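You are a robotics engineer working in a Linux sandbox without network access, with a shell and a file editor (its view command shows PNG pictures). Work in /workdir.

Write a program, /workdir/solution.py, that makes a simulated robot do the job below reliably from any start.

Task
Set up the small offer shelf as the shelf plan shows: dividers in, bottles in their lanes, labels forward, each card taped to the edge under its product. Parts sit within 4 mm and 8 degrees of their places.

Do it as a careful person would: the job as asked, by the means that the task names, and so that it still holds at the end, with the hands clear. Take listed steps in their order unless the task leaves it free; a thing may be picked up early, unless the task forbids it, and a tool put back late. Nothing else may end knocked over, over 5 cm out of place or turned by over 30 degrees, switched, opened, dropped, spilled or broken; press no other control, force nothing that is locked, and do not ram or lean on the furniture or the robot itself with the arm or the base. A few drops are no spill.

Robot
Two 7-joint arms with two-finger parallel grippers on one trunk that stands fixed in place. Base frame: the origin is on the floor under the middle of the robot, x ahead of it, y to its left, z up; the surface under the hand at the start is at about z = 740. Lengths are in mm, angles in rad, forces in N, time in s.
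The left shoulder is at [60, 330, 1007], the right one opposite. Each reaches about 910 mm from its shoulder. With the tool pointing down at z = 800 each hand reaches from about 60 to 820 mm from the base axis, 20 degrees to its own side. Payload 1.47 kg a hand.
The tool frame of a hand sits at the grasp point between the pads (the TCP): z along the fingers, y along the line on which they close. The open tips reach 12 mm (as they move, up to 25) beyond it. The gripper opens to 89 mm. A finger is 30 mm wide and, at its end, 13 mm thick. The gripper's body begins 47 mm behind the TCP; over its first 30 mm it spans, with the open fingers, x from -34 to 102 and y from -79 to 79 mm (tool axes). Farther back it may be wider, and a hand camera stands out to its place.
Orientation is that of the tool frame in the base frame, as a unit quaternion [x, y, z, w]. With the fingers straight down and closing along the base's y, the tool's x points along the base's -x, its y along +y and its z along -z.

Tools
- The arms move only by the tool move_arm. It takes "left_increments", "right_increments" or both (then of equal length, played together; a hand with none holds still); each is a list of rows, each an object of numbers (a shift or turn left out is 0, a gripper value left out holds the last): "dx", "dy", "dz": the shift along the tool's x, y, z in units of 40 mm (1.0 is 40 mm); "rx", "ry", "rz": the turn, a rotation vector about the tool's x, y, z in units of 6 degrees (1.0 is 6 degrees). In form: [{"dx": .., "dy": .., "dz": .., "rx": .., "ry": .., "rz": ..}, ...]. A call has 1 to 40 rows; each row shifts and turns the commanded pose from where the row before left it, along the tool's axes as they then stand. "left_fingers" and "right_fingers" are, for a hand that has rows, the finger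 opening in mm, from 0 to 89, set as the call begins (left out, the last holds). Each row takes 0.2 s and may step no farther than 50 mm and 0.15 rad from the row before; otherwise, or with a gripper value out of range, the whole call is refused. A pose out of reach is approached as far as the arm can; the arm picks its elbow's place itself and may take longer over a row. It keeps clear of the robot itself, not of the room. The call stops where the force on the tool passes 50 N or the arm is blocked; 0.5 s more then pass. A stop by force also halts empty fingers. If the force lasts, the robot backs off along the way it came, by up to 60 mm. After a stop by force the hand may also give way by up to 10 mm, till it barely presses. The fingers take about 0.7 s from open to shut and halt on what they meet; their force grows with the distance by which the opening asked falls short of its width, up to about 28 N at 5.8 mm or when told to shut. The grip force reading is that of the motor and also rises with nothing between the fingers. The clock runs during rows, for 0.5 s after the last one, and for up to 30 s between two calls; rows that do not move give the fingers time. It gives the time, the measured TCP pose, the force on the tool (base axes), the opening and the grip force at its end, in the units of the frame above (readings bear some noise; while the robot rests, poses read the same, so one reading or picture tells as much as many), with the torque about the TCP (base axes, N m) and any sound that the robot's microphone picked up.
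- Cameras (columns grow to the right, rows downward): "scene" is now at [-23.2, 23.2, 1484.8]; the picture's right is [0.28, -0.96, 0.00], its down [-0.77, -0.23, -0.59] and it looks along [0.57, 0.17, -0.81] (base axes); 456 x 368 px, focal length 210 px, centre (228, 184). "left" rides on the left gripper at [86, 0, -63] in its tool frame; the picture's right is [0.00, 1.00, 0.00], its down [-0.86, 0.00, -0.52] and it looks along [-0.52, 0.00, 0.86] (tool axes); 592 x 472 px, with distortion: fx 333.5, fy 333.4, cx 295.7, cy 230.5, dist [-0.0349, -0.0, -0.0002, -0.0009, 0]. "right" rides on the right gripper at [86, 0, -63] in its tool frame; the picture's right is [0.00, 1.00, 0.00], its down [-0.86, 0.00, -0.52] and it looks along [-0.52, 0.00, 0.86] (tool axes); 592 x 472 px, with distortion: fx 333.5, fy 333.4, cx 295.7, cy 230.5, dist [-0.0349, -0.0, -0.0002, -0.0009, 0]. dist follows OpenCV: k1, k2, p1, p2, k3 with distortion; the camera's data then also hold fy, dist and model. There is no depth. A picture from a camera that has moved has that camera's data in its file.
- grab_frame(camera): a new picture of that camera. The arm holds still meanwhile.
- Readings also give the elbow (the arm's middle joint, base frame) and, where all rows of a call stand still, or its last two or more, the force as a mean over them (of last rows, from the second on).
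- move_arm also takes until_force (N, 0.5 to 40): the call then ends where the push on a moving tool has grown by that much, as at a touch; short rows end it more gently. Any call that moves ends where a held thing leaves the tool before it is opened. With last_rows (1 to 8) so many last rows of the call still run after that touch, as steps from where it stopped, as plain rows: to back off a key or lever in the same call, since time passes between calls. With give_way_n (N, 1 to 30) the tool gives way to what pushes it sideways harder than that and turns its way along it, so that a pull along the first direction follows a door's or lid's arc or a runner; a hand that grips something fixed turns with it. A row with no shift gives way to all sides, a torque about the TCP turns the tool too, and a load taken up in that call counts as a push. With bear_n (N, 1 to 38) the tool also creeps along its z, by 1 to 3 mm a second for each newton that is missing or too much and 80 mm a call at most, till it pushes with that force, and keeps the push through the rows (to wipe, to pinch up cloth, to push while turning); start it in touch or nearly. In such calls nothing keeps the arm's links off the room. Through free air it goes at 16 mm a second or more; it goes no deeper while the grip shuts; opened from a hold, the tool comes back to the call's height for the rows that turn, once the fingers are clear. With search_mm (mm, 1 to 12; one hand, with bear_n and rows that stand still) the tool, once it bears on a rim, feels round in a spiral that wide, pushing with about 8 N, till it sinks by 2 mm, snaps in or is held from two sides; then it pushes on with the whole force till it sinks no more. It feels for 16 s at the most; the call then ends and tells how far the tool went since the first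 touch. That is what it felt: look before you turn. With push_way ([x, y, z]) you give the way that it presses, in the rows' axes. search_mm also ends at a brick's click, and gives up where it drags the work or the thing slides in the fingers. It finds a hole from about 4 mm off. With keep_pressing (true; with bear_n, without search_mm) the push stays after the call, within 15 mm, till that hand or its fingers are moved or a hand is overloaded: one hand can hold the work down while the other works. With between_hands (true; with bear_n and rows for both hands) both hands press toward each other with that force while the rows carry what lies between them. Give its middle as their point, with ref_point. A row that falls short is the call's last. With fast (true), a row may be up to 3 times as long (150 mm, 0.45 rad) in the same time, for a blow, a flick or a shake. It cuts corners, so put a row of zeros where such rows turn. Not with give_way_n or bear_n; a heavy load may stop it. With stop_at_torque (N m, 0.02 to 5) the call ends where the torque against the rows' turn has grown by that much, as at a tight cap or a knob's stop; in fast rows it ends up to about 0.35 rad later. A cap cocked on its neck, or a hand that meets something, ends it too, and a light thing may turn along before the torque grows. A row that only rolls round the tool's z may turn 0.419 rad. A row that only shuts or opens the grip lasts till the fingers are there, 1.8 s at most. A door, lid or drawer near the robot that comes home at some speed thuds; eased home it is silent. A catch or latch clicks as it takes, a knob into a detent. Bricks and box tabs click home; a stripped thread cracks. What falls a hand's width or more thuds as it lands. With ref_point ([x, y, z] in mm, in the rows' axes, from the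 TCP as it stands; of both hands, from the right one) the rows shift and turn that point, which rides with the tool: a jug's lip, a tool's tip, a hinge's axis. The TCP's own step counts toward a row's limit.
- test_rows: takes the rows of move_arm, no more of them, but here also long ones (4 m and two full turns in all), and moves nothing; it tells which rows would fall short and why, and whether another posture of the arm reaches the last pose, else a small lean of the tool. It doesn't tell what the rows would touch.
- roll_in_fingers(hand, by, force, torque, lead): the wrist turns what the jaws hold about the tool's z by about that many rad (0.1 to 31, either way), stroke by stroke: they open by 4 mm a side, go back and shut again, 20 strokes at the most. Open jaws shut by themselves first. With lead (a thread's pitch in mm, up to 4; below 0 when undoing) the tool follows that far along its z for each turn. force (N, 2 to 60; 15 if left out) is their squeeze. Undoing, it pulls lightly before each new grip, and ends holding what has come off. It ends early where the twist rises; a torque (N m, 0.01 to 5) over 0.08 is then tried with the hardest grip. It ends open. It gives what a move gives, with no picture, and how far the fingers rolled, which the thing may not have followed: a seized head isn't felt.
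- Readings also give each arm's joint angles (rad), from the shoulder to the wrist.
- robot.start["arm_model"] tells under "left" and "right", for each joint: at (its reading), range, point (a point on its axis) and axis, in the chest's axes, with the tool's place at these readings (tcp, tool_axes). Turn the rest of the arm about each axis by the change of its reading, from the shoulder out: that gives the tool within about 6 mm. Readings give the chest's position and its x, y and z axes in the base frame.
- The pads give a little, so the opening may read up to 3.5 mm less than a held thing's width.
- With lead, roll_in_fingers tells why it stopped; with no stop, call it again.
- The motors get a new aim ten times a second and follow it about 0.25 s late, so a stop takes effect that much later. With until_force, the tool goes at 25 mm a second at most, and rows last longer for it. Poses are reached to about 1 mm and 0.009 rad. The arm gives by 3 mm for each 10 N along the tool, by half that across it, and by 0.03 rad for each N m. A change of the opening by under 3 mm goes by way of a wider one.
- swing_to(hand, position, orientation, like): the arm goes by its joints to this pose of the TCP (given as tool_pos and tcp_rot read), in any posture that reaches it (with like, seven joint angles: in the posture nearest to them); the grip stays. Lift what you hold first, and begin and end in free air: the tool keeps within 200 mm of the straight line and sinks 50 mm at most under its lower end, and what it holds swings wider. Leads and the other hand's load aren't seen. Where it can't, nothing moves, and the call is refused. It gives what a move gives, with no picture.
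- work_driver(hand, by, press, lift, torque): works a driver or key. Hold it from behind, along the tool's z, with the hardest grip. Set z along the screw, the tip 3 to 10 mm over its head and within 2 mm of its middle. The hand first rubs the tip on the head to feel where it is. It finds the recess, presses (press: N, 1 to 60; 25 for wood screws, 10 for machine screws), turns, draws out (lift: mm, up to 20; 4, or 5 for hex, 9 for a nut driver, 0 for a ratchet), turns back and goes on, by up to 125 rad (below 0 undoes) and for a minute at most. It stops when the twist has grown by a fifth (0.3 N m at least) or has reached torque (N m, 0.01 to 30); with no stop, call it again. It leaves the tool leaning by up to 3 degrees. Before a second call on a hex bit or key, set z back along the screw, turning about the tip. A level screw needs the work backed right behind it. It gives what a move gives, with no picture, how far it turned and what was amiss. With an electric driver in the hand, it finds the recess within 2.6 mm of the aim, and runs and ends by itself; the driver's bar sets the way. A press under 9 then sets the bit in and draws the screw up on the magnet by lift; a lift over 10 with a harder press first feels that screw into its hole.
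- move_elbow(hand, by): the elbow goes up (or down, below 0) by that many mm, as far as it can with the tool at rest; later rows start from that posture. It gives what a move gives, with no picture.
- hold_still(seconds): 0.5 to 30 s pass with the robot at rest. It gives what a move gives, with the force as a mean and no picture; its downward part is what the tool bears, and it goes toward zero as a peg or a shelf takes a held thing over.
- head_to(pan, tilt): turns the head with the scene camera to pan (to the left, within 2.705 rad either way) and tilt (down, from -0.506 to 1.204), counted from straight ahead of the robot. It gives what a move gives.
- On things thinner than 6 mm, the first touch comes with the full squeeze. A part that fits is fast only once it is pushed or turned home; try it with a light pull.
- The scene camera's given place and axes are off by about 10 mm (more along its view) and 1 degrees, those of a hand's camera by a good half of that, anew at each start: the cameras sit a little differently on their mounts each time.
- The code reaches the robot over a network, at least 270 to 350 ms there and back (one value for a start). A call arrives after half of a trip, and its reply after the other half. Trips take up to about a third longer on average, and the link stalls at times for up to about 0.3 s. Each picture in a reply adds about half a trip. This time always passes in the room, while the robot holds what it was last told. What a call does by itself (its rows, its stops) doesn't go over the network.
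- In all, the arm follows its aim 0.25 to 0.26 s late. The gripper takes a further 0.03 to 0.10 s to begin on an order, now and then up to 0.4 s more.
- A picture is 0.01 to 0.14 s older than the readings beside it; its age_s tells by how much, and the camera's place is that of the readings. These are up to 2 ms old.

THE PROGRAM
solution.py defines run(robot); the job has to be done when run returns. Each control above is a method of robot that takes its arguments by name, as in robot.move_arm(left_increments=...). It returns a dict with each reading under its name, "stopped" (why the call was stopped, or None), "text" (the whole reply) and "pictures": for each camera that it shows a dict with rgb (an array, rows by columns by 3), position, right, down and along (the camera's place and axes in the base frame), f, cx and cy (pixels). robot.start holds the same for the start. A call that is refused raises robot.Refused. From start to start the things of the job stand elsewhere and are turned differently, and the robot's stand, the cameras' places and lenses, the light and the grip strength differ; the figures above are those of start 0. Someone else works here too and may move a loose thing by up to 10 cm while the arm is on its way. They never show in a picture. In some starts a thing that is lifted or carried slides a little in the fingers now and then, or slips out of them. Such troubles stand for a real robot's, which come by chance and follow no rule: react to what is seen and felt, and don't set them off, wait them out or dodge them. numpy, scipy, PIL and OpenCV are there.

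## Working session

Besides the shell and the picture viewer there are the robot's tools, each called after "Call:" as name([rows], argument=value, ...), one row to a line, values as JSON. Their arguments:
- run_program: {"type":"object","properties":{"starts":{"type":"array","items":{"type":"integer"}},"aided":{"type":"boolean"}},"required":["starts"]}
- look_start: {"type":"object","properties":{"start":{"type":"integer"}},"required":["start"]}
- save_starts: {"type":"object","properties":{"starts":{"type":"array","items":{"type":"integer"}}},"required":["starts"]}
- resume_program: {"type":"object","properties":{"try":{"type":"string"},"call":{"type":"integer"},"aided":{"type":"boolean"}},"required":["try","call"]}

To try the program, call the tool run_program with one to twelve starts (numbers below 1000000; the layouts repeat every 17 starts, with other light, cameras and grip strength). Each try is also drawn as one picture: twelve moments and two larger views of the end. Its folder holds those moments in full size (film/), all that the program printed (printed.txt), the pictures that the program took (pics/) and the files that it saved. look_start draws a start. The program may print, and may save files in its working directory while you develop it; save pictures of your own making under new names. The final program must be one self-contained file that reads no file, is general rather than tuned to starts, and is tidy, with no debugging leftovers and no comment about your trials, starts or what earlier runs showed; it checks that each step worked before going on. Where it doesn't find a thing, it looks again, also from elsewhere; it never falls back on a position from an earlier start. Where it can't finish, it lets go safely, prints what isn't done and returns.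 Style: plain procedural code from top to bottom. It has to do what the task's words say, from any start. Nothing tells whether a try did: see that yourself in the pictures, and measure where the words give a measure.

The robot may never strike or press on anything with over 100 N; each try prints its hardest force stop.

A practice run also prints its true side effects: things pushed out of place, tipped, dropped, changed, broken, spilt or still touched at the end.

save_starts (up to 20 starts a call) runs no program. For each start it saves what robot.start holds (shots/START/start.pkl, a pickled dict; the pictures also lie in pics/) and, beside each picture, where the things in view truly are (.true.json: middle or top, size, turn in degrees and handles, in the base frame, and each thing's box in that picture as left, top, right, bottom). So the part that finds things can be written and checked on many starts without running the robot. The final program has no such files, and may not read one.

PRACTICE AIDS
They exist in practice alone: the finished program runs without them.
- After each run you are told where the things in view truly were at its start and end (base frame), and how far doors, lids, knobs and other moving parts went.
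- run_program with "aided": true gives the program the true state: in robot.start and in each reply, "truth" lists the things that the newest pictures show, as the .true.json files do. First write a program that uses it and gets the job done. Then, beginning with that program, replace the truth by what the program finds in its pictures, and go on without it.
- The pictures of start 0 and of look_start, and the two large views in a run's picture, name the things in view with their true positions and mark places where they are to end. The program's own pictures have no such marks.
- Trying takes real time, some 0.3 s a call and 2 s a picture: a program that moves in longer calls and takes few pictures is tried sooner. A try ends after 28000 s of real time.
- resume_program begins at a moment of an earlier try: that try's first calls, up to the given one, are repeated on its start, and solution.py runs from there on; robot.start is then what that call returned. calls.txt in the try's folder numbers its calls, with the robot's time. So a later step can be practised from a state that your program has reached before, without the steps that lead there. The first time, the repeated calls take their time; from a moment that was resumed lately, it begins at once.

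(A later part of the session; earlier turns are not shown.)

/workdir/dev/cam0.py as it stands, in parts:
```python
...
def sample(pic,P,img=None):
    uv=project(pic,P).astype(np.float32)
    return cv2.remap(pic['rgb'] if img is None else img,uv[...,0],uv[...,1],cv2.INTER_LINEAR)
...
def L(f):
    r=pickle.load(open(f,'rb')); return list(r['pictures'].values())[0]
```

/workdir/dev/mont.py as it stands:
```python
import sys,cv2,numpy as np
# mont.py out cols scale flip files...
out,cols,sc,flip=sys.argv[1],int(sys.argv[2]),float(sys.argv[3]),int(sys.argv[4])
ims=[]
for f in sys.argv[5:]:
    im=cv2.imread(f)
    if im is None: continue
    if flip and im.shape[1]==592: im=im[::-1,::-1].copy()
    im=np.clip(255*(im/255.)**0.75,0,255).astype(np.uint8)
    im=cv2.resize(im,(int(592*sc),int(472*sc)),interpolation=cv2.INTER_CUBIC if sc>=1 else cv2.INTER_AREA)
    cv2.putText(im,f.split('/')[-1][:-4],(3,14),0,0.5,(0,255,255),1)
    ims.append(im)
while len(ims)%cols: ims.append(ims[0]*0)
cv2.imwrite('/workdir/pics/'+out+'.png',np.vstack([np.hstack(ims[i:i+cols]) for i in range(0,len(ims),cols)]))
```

View /workdir/pics/a.png

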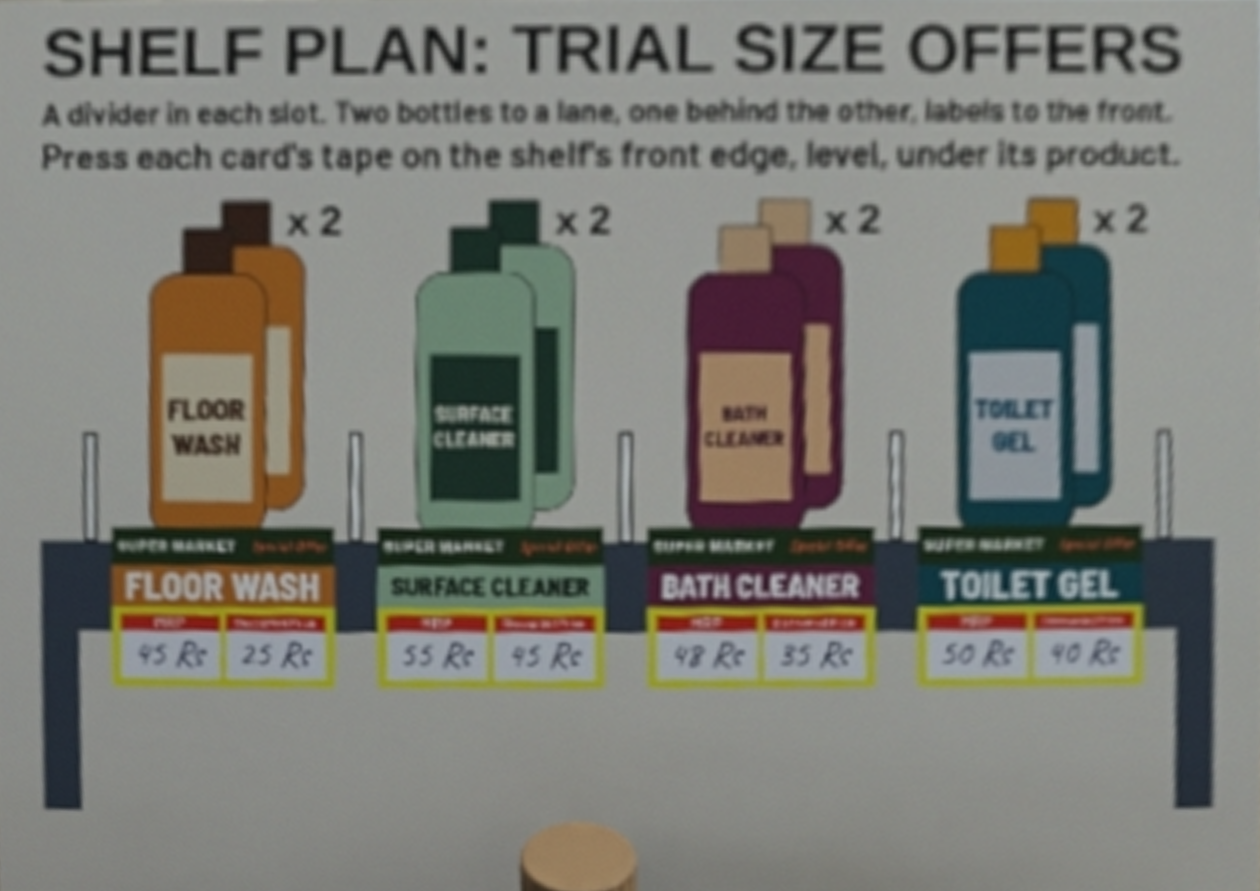

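```bash
cd /workdir && cat > dev/base0.py <<'E'
import numpy as np, cv2, pickle, os
from scipy.spatial.transform import Rotation as Rot
np.set_printoptions(precision=1, suppress=True, linewidth=160)
S={}; CMD={}
def unit(v):
    v=np.asarray(v,float); return v/np.linalg.norm(v)
def frame(z,x):
    z=unit(z); x=np.asarray(x,float); x=unit(x-z*(x@z)); return np.column_stack([x,np.cross(z,x),z])
def note(r):
    S['r']=r
    if not CMD:
        for h in ('left','right'): CMD[h]=pose(h)
    return r
def pose(h):
    r=S['r']; return np.array(r[h+'_tool_pos'],float), Rot.from_quat(r[h+'_tcp_rot']).as_matrix()
def rows_to(p0,R0,p1,R1,step=40,turn=0.14,n=None):
    rv=Rot.from_matrix(R0.T@R1).as_rotvec()
    if n is None: n=max(1,int(np.ceil(max(np.linalg.norm(p1-p0)/step,np.linalg.norm(rv)/turn))))
    rows=[];R=R0
    for i in range(n):
        d=R.T@(p1-p0)/n/40; w=rv/n/np.radians(6)
        rows.append(dict(dx=d[0],dy=d[1],dz=d[2],rx=w[0],ry=w[1],rz=w[2]))
        R=R@Rot.from_rotvec(rv/n).as_matrix()
    return [{k:float(v) for k,v in r.items()} for r in rows]
def go(robot,h,p,R=None,fingers=None,step=40,n=None,quiet=False,rest=2,**kw):
    p0,R0=CMD[h]; R=R0 if R is None else R; p=np.array(p0 if p is None else p,float)
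    rows=rows_to(p0,R0,p,R,step,n=n)+[{'dx':0.}]*rest
    while rows:
        a={h+'_increments':rows[:40]}; rows=rows[40:]
        if fingers is not None: a[h+'_fingers']=fingers
        r=note(robot.move_arm(**a,**kw))
        if r['stopped']: break
    p1,R1=pose(h)
    CMD[h]=(p1,R1) if r['stopped'] or np.linalg.norm(p1-p)>15 else (p,R)
    if not quiet: print(h,'go',p,'err',p1-p,'rot',np.degrees(Rot.from_matrix(R1@R.T).as_rotvec()),'F',r[h+'_contact_force'],'w',r[h+'_width'],r[h+'_gripper_force'],r['stopped'],'t',r['clock'],[l for l in r['text'].split('\n') if l.split(':')[0] not in KNOWN])
    return r
KNOWN=['clock','chest position','chest axes','head pan, tilt']+[h+k for h in ('left','right') for k in ('_tool_pos','_tcp_rot','_contact_force','_torque','_width','_gripper_force','_joint angles','_elbow'," joints allow a turn about the tool's z of")]
def swing(robot,h,p,R,like=None):
    a={} if like is None else dict(like=[float(x) for x in like])
    try:
        r=note(robot.swing_to(hand=h,position=[float(x) for x in p],orientation=[float(x) for x in Rot.from_matrix(R).as_quat()],**a))
    except robot.Refused as e:
        print('refused',p,e); return None
    CMD[h]=(np.array(p,float),R)
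    print(h,'swing',np.array(p),'err',pose(h)[0]-p,r[h+'_joint angles'],r['stopped'],'t',r['clock'])
    return r
CAM=np.array([86.,0,-63]); AL=unit([-0.5175,0,0.8557]); DN=unit([-0.8557,0,-0.5175])
def cam_pose(c,target,down):
    z=unit(np.array(target,float)-c); d=np.array(down,float); d=unit(d-z*(d@z)); r=np.cross(d,z)
    R=np.column_stack([r,d,z])@np.column_stack([[0,1,0],DN,AL]).T
    return np.array(c,float)-R@CAM,R
def snap(robot,cam,name):
    r=robot.grab_frame(camera=cam); pic=r['pictures'][cam]
    r['state']={k:v for k,v in S['r'].items() if k!='pictures'}
    cv2.imwrite(name+'.png',pic['rgb'][:,:,::-1]); pickle.dump(r,open(name+'.pkl','wb'))
    return pic
def down(yaw,lean=0,side=0):
    R=Rot.from_euler('z',yaw,degrees=True).as_matrix()@frame([0,0,-1],[-1,0,0])
    return R@Rot.from_euler('yx',[lean,side],degrees=True).as_matrix()
E
cat > dev/x1.py <<'E'
def run(robot):
    note(robot.start)
    def look(h,name,c,t,d):
        p,R=cam_pose(np.array(c,float),t,d)
        r=go(robot,h,p,R,rest=3); print(r[h+'_joint angles']); snap(robot,h,name)
    go(robot,'right',[400,-400,1113])
    h='left'
    look(h,'l0',[450,140,1130],[550,140,845],[1,0,0])
    look(h,'l1',[330,140,1050],[600,140,900],[1,0,0])
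    look(h,'l2',[480,300,1080],[560,250,845],[1,0,0])
    look(h,'l3',[480,20,1080],[560,50,845],[1,0,0])
    look(h,'l4',[520,-20,1100],[550,120,845],[0,1,0])
    look(h,'l5',[560,120,1120],[550,140,845],[-0.7,1,0])
    go(robot,h,[400,200,1100],down(0))
    look(h,'l6',[330,330,1100],[600,480,800],[1,0.4,0])
    look(h,'l7',[300,450,960],[500,480,800],[1,0,0])
    go(robot,h,[330,400,1100],down(0))
    h='right'
    look(h,'r0',[430,50,1130],[550,100,845],[1,0.3,0])
    look(h,'r1',[330,0,1050],[600,100,900],[1,0,0])
    look(h,'r2',[520,-150,1080],[550,20,845],[0,1,0])
    look(h,'r3',[500,-50,1050],[550,-30,845],[1,0,0])
    go(robot,h,[400,-200,1100],down(0))
    # gripper shape
    go(robot,'left',[400,120,1100],down(90),fingers=0)
    look(h,'g0',[400,-130,1190],[400,120,1170],[0,0,1])
    go(robot,'left',[400,120,1100],down(90),fingers=40,rest=5); snap(robot,h,'g1')
    go(robot,'left',[400,120,1100],down(90),fingers=89,rest=5); snap(robot,h,'g2')
    go(robot,'left',[400,120,1100],down(0),fingers=0,rest=5); snap(robot,h,'g3')
    for d in ([0.5,0,0],[0.5,0,0],[0,1,0],[0,1,0],[0,0,-1],[0,0,-1],[0,-2,2]):
        go(robot,'left',CMD['left'][0]+d)
E
cat dev/base0.py dev/x1.py > solution.py
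```

```text
(no output)
```

Call:
run_program(starts=[0])

```text
start 0: the program ran to its end; ended at 92 s after 44 calls; force stops 0; side effects: none; picture: runs/006_start0/film.png
truly, at the start (base frame, mm): shelf divider middle [344.0, -190.0, 775.0], turned -5.0 degrees; shelf divider middle [393.0, -194.0, 775.0], turned -5.0 degrees; shelf divider middle [443.0, -199.0, 775.0], turned -5.0 degrees; shelf divider middle [493.0, -203.0, 775.0], turned -5.0 degrees; shelf divider middle [543.0, -207.0, 775.0], turned -5.0 degrees; small floor wash bottle middle [776.0, 468.0, 816.0], turned -133.0 degrees; small floor wash bottle middle [654.0, 454.0, 816.0], turned 163.0 degrees; small surface cleaner bottle middle [698.0, 539.0, 816.0], turned -15.0 degrees; small surface cleaner bottle middle [431.0, 301.0, 816.0], turned -151.0 degrees; small bath cleaner bottle middle [664.0, 173.0, 816.0], turned 113.0 degrees; small bath cleaner bottle middle [501.0, 426.0, 816.0], turned 168.0 degrees; small toilet gel bottle middle [419.0, 544.0, 816.0], turned 44.0 degrees; small toilet gel bottle middle [530.0, 536.0, 816.0], turned -27.0 degrees; floor wash card middle [321.0, 88.0, 778.0], turned -92.0 degrees; surface cleaner card middle [328.0, 311.0, 778.0], turned -92.0 degrees; bath cleaner card middle [317.0, -24.0, 778.0], turned -92.0 degrees
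truly, at the end (base frame, mm): shelf divider middle [344.0, -190.0, 775.0], turned -5.0 degrees; shelf divider middle [393.0, -194.0, 775.0], turned -5.0 degrees; shelf divider middle [443.0, -199.0, 775.0], turned -5.0 degrees; shelf divider middle [493.0, -203.0, 775.0], turned -5.0 degrees; shelf divider middle [543.0, -207.0, 775.0], turned -5.0 degrees; small floor wash bottle middle [776.0, 468.0, 816.0], turned -133.0 degrees; small floor wash bottle middle [654.0, 454.0, 816.0], turned 163.0 degrees; small surface cleaner bottle middle [698.0, 539.0, 816.0], turned -15.0 degrees; small surface cleaner bottle middle [431.0, 301.0, 816.0], turned -151.0 degrees; small bath cleaner bottle middle [664.0, 173.0, 816.0], turned 113.0 degrees; small bath cleaner bottle middle [501.0, 426.0, 816.0], turned 168.0 degrees; small toilet gel bottle middle [419.0, 544.0, 816.0], turned 44.0 degrees; small toilet gel bottle middle [530.0, 536.0, 816.0], turned -27.0 degrees; floor wash card middle [321.0, 88.0, 778.0], turned -92.0 degrees; surface cleaner card middle [328.0, 311.0, 778.0], turned -92.0 degrees; bath cleaner card middle [317.0, -24.0, 778.0], turned -92.0 degrees
 [-0.6, 0.0, -0.8] w 88.8 0.1 None t 61.4 ['left_mean force: [0.51, -0.21, 0.51]', 'right_mean force: [-0.4, -0.32, 0.39]']
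left go [ 400.  120. 1100.] err [-0.4  7.8 -1.9] rot [-0.6  0.2 -0.2] F [0.1, 0.6, 0.9] w 0.2 22.7 None t 65.1 ['left_mean force: [0.17, -0.34, 0.11]', 'right_mean force: [0.12, 0.01, 0.07]']
right go [ 400.   -28.6 1223. ] err [1.3 0.7 0.2] rot [-0.1  0.1 -0.2] F [0.4, 1.5, 0.4] w 88.8 0.1 None t 69.3 ['left_mean force: [0.03, 0.18, 0.14]', 'right_mean force: [0.34, -0.36, -0.52]']
[3.054, -1.88, -0.222, 1.965, -1.522, 1.983, -3.058]
left go [ 400.  120. 1100.] err [-0.2  7.8 -1.9] rot [-0.6  0.2 -0.2] F [0.2, 0.3, 0.5] w 40.1 0.0 None t 72.5 ['left_mean force: [0.07, 0.07, 0.03]', 'right_mean force: [-0.06, 0.0, 0.08]']
left go [ 400.  120. 1100.] err [-0.2  7.8 -1.9] rot [-0.6  0.2 -0.2] F [-0.6, 0.2, 1.0] w 88.4 0.0 None t 75.8 ['left_mean force: [-0.03, -0.06, 0.02]', 'right_mean force: [-0.04, 0.12, -0.06]']
left go [ 400.  120. 1100.] err [-0.9  7.2  0.4] rot [-0.3  0.1 -0.2] F [-0.1, 0.2, 0.7] w 0.0 22.1 None t 80.7 ['left_mean force: [-0.02, 0.17, 0.1]', 'right_mean force: [0.0, -0.15, 0.34]']
left go [ 400.5  120.  1100. ] err [-1.4  6.3 -0.8] rot [-0.3  0.1 -0.2] F [-0.9, -1.2, -0.4] w 0.0 21.8 None t 82.9 ['left_mean force: [0.08, 0.1, -0.06]', 'right_mean force: [0.0, 0.03, 0.14]']
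left go [ 401.  120. 1100.] err [-0.5  6.6 -0.7] rot [-0.3  0.1 -0.2] F [1.0, -0.6, 0.0] w 0.0 21.5 None t 84.4 ['left_mean force: [0.07, 0.29, 0.2]', 'right_mean force: [0.38, 0.25, -0.13]']
left go [ 401.  121. 1100.] err [-0.4  7.6 -0.6] rot [-0.3  0.1 -0.2] F [-1.4, -0.4, 0.0] w 0.0 21.3 None t 85.9 ['left_mean force: [-0.25, -0.3, 0.04]', 'right_mean force: [-0.19, -0.11, 0.08]']
left go [ 401.  122. 1100.] err [ 0.6  6.8 -0.6] rot [-0.3  0.1 -0.2] F [-0.6, -0.6, 1.5] w 0.0 21.9 None t 87.4 ['left_mean force: [0.1, -0.26, 0.05]', 'right_mean force: [0.05, 0.16, -0.2]']
left go [ 401.  122. 1099.] err [ 0.5  7.8 -0.7] rot [-0.3  0.1 -0.2] F [0.5, -0.3, 1.3] w 0.0 22.0 None t 88.8 ['left_mean force: [0.25, -0.23, 0.06]', 'right_mean force: [-0.28, -0.07, 0.02]']
left go [ 401.  122. 1098.] err [0.5 7.8 0.3] rot [-0.3  0.1 -0.2] F [-0.5, 0.0, 0.1] w 0.0 21.6 None t 90.4 ['left_mean force: [0.35, -0.06, -0.15]', 'right_mean force: [0.2, 0.15, 0.02]']
left go [ 401.  120. 1100.] err [-0.2  7.3 -0.3] rot [-0.3  0.1 -0.2] F [-0.1, -0.7, -0.9] w 0.0 21.6 None t 91.9 ['left_mean force: [0.14, 0.06, -0.05]', 'right_mean force: [0.03, 0.29, -0.11]']
```

```bash
cd /workdir; cut -c1-150 runs/006_start0/printed.txt | head -32; python3 dev/mont.py a 4 0.8 1 runs/006_start0/[lr]?.png;  python3 dev/mont.py b 2 1 1 runs/006_start0/g?.png
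```

```text
right go [ 400. -400. 1113.] err [ 2.1 -2.2  0. ] rot [0. 0. 0.] F [0.0, -0.3, -0.2] w 88.8 0.0 None t 3.0 ['left_mean force: [0.06, 0.08, -0.38]', 'r
left go [ 521.3  140.  1050.7] err [ 1.5 -2.5 -1.4] rot [0.  0.1 0. ] F [-0.3, 0.2, -0.4] w 89.0 0.0 None t 5.8 ['left_mean force: [0.36, 0.21, 0.15]'
[0.937, 0.318, -0.716, 1.454, 0.253, 1.649, -2.922]
left go [ 435.9  140.  1038. ] err [-0.3  0.3  0.8] rot [ 0.1  0.1 -0.1] F [0.2, 0.5, 0.6] w 89.0 0.1 None t 12.8 ['left_mean force: [-0.01, 0.36, -0.
[1.044, -0.555, -0.393, 2.454, -0.684, 0.888, -2.124]
left go [ 550.   283.3 1001.3] err [ 1.   2.  -0.5] rot [-0.  -0.1 -0.2] F [-0.4, -0.7, 0.5] w 89.0 0.0 None t 16.5 ['left_mean force: [0.29, 0.52, -0
[2.189, -0.489, -1.951, 1.623, -0.201, 1.506, -2.901]
left go [ 550.3   30.1 1000.5] err [-1.7  5.7  0.7] rot [-0.5  0.2 -0.2] F [-0.6, -0.7, -0.6] w 89.0 0.1 None t 19.6 ['left hand out of reach, approac
[3.063, -0.99, -1.751, 1.021, -0.866, 1.953, -2.161]
left go [ 527.8   63.1 1033.7] err [-0.1  6.3 -1. ] rot [-0.6  0.1  0.1] F [-0.9, -0.1, -0.3] w 89.0 0.1 None t 24.1 ['left_mean force: [-0.16, -0.1, 
[2.405, -0.609, -1.545, 1.738, -0.677, 1.335, -0.609]
left go [ 533.   160.6 1025.2] err [ 0.1  6.5 -0.7] rot [-0.4  0.1 -0. ] F [-0.5, 0.9, 0.2] w 89.0 0.1 None t 27.6 ['left_mean force: [-0.03, 0.1, -0.
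[1.719, -0.782, -1.236, 2.171, -0.66, 0.899, -0.204]
left go [ 400.  200. 1100.] err [-0.9  7.6 -1.5] rot [-0.5  0.1 -0.2] F [-0.1, 0.4, 0.3] w 89.0 0.1 None t 32.7 ['left_mean force: [0.01, 0.63, -0.13]
left go [ 419.8  371.5 1060.4] err [-0.4  6.1  0.4] rot [-0.4  0.2 -0.3] F [-0.8, -0.2, 0.2] w 89.0 0.0 None t 35.2 ['left_mean force: [0.26, 0.18, -0
[1.555, -1.234, -0.792, 2.231, -1.075, 1.934, -1.962]
left go [402.2 455.6 930.2] err [-3.5  4.5 -1.6] rot [-0.4  0.  -0.1] F [-0.2, 0.3, 0.3] w 89.0 0.1 None t 38.1 ['left_mean force: [0.26, 0.09, -0.17]
[1.14, -1.709, -1.028, 2.683, -1.496, 1.765, -2.552]
left go [ 330.  400. 1100.] err [-2.5  6.2 -3.3] rot [-0.6 -0.1 -0.2] F [0.9, 0.1, 0.6] w 89.0 0.0 None t 41.0 ['left_mean force: [-0.77, 0.06, 0.21]'
right go [ 503.7   75.7 1057.4] err [ 0.8 -2.  -4.9] rot [-0.2  0.2 -0.2] F [0.4, -0.1, 0.2] w 88.8 0.0 None t 45.1 ['left_mean force: [-0.18, 0.22, 0
[0.85, 0.599, -0.269, 0.967, 0.234, 1.693, -2.796]
right go [ 434.6   11.4 1032.9] err [-1.7 -0.1 -0.7] rot [-0.   0.1  0.1] F [-1.1, -0.7, 0.2] w 88.8 0.2 None t 48.6 ['left_mean force: [0.17, 0.18, 0
[0.944, -0.312, -0.208, 2.482, 0.136, 0.258, -2.405]
right go [ 527.1  -59.3 1024.4] err [-17.1  13.4   1.7] rot [  9.    3.  -16.8] F [0.4, 0.7, -0.1] w 88.8 0.0 None t 53.2 ['right hand out of reach, a
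[2.717, -1.6, -0.897, 1.785, -1.525, 2.016, -3.061]
right go [563.  -41.7 964.4] err [-0.4 -1.1 -0. ] rot [-0.2  0.1 -0. ] F [-0.1, -0.3, -0.3] w 88.8 0.1 None t 58.1 ['left_mean force: [0.07, -0.22, -0
[2.983, -1.492, -1.063, 1.094, -1.388, 2.147, -2.061]
right go [ 400. -200. 1100.] err [ 0.9 -0.2  0.5] rot [-0.1 -0.2  0. ] F [-0.6, 0.0, -0.8] w 88.8 0.1 None t 61.4 ['left_mean force: [0.51, -0.21, 0.5
left go [ 400.  120. 1100.] err [-0.4  7.8 -1.9] rot [-0.6  0.2 -0.2] F [0.1, 0.6, 0.9] w 0.2 22.7 None t 65.1 ['left_mean force: [0.17, -0.34, 0.11]'
right go [ 400.   -28.6 1223. ] err [1.3 0.7 0.2] rot [-0.1  0.1 -0.2] F [0.4, 1.5, 0.4] w 88.8 0.1 None t 69.3 ['left_mean force: [0.03, 0.18, 0.14]'
[3.054, -1.88, -0.222, 1.965, -1.522, 1.983, -3.058]
left go [ 400.  120. 1100.] err [-0.2  7.8 -1.9] rot [-0.6  0.2 -0.2] F [0.2, 0.3, 0.5] w 40.1 0.0 None t 72.5 ['left_mean force: [0.07, 0.07, 0.03]',
```

View /workdir/pics/a.png

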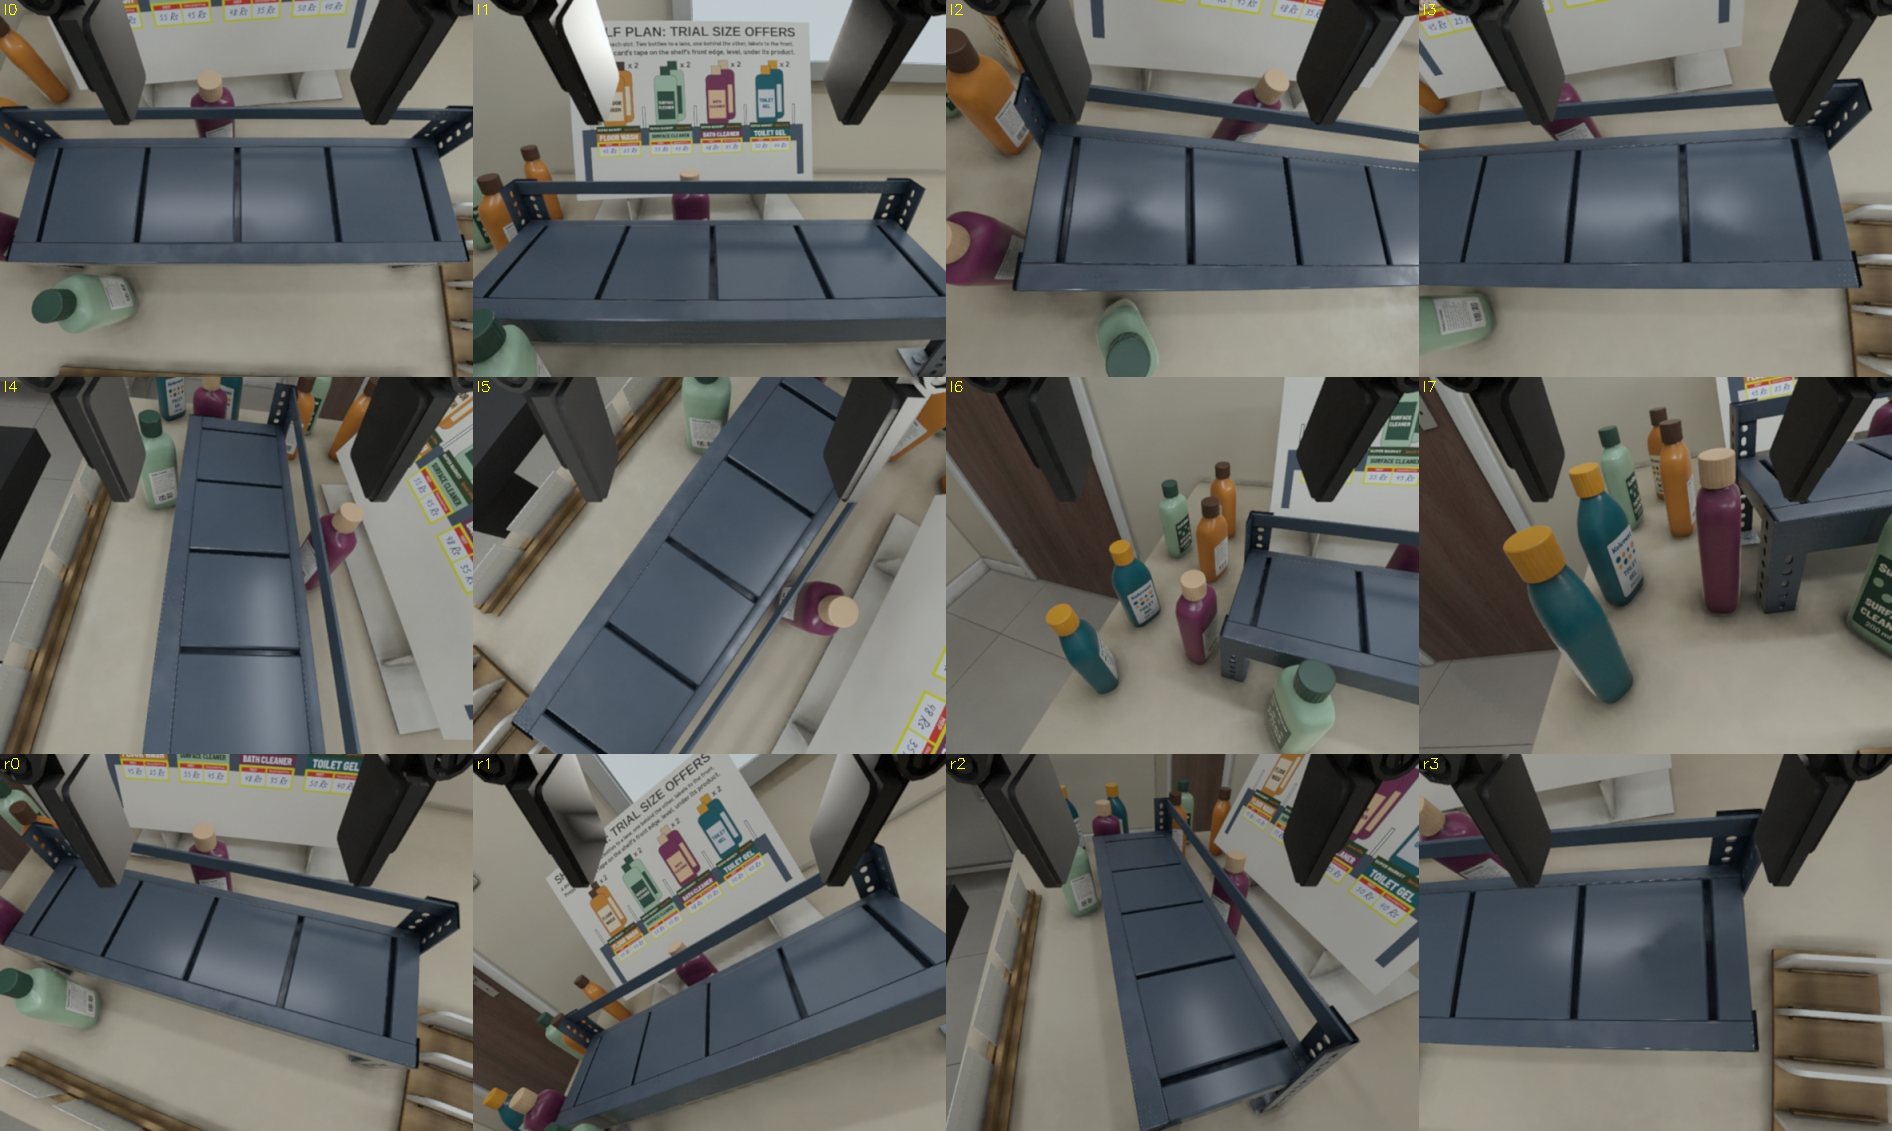

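View /workdir/pics/b.png

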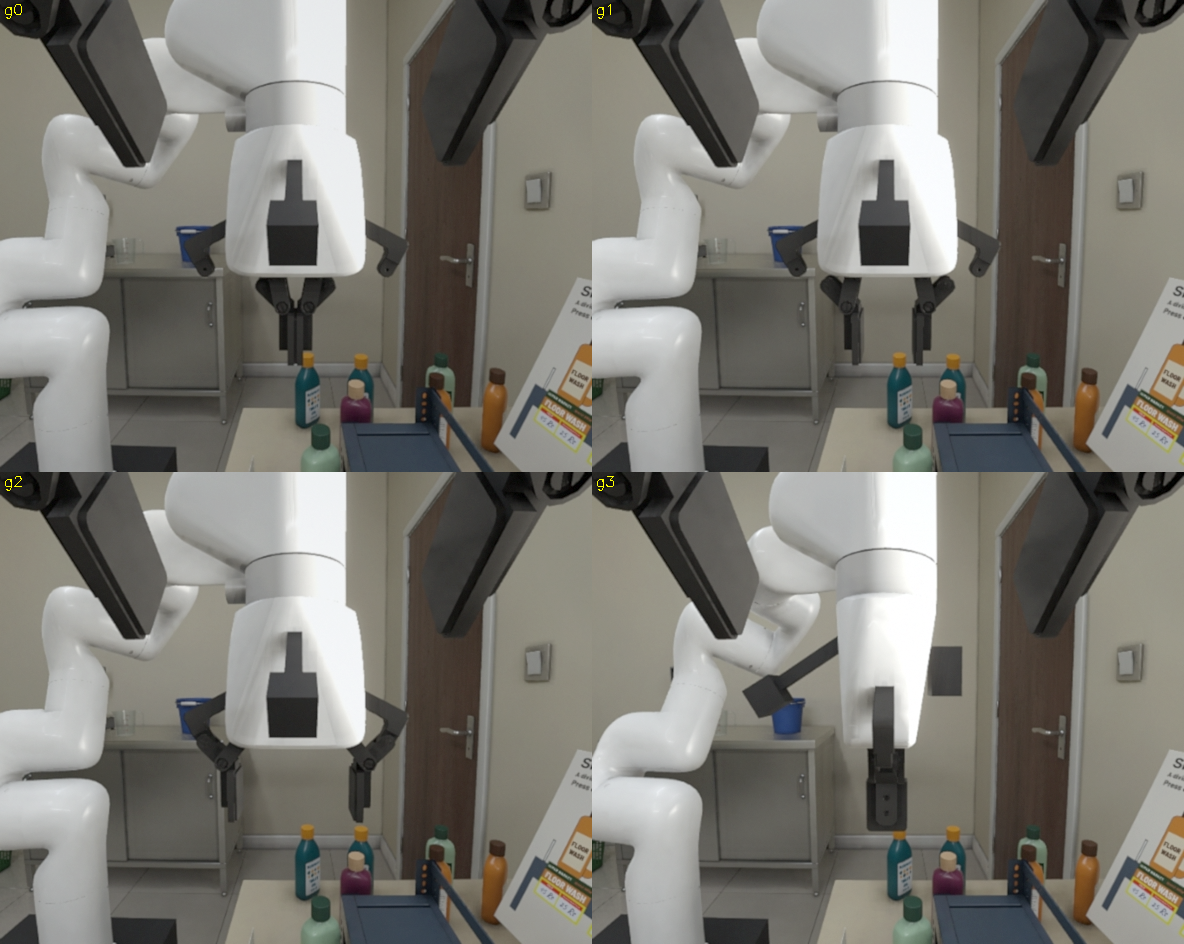

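```bash
cd /workdir; cat > dev/t1.py <<'E'
exec(open('dev/base0.py').read()); exec(open('dev/cam0.py').read())
v4=L('runs/005_start0/v4.pkl');v5=L('runs/005_start0/v5.pkl');v6=L('runs/005_start0/v6.pkl')
def crop(p,x0,y0,w,h,s): 
    im=p['rgb'][y0:y0+h,x0:x0+w,::-1]; im=np.clip(im*1.8,0,255).astype(np.uint8)
    return cv2.resize(im,None,fx=s,fy=s,interpolation=cv2.INTER_CUBIC)
r3=L('runs/006_start0/r3.pkl'); l2=L('runs/006_start0/l2.pkl')
a=np.hstack([crop(v4,210,80,60,80,6),crop(v4,210,340,60,80,6),crop(v4,440,80,60,80,6),crop(v4,440,340,60,80,6)])
b=np.hstack([crop(v5,230,70,60,80,6),crop(v5,230,240,60,80,6),crop(r3,160,90,60,80,6),crop(r3,160,300,60,80,6)])
cv2.imwrite('pics/a.png',np.vstack([a,b]))
g=L('runs/006_start0/g0.pkl'); g1=L('runs/006_start0/g1.pkl'); g3=L('runs/006_start0/g3.pkl'); g2=L('runs/006_start0/g2.pkl')
out=[]
for f,ax in (('g0',1),('g1',1),('g2',1),('g3',0)):
    r=pickle.load(open('runs/006_start0/%s.pkl'%f,'rb')); st=r['state']; p=np.array(st['left_tool_pos']); R=Rot.from_quat(st['left_tcp_rot']).as_matrix()
    a,z=np.meshgrid(np.arange(-110,110,.5),np.arange(-260,40,.5))
    im=sample(r['pictures']['right'],p+a[...,None]*R[:,ax]+z[...,None]*R[:,2])[:,:,::-1].copy()
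    for k in range(-100,101,20): cv2.line(im,((k+110)*2,0),((k+110)*2,600),(0,0,255) if k==0 else (0,200,200),1)
    for k in range(-260,41,20): cv2.line(im,(0,(k+260)*2),(440,(k+260)*2),(0,0,255) if k==0 else (0,200,200),1)
    out.append(im)
cv2.imwrite('pics/b.png',np.hstack(out))
E
python3 dev/t1.py
```

```text
(no output)
```

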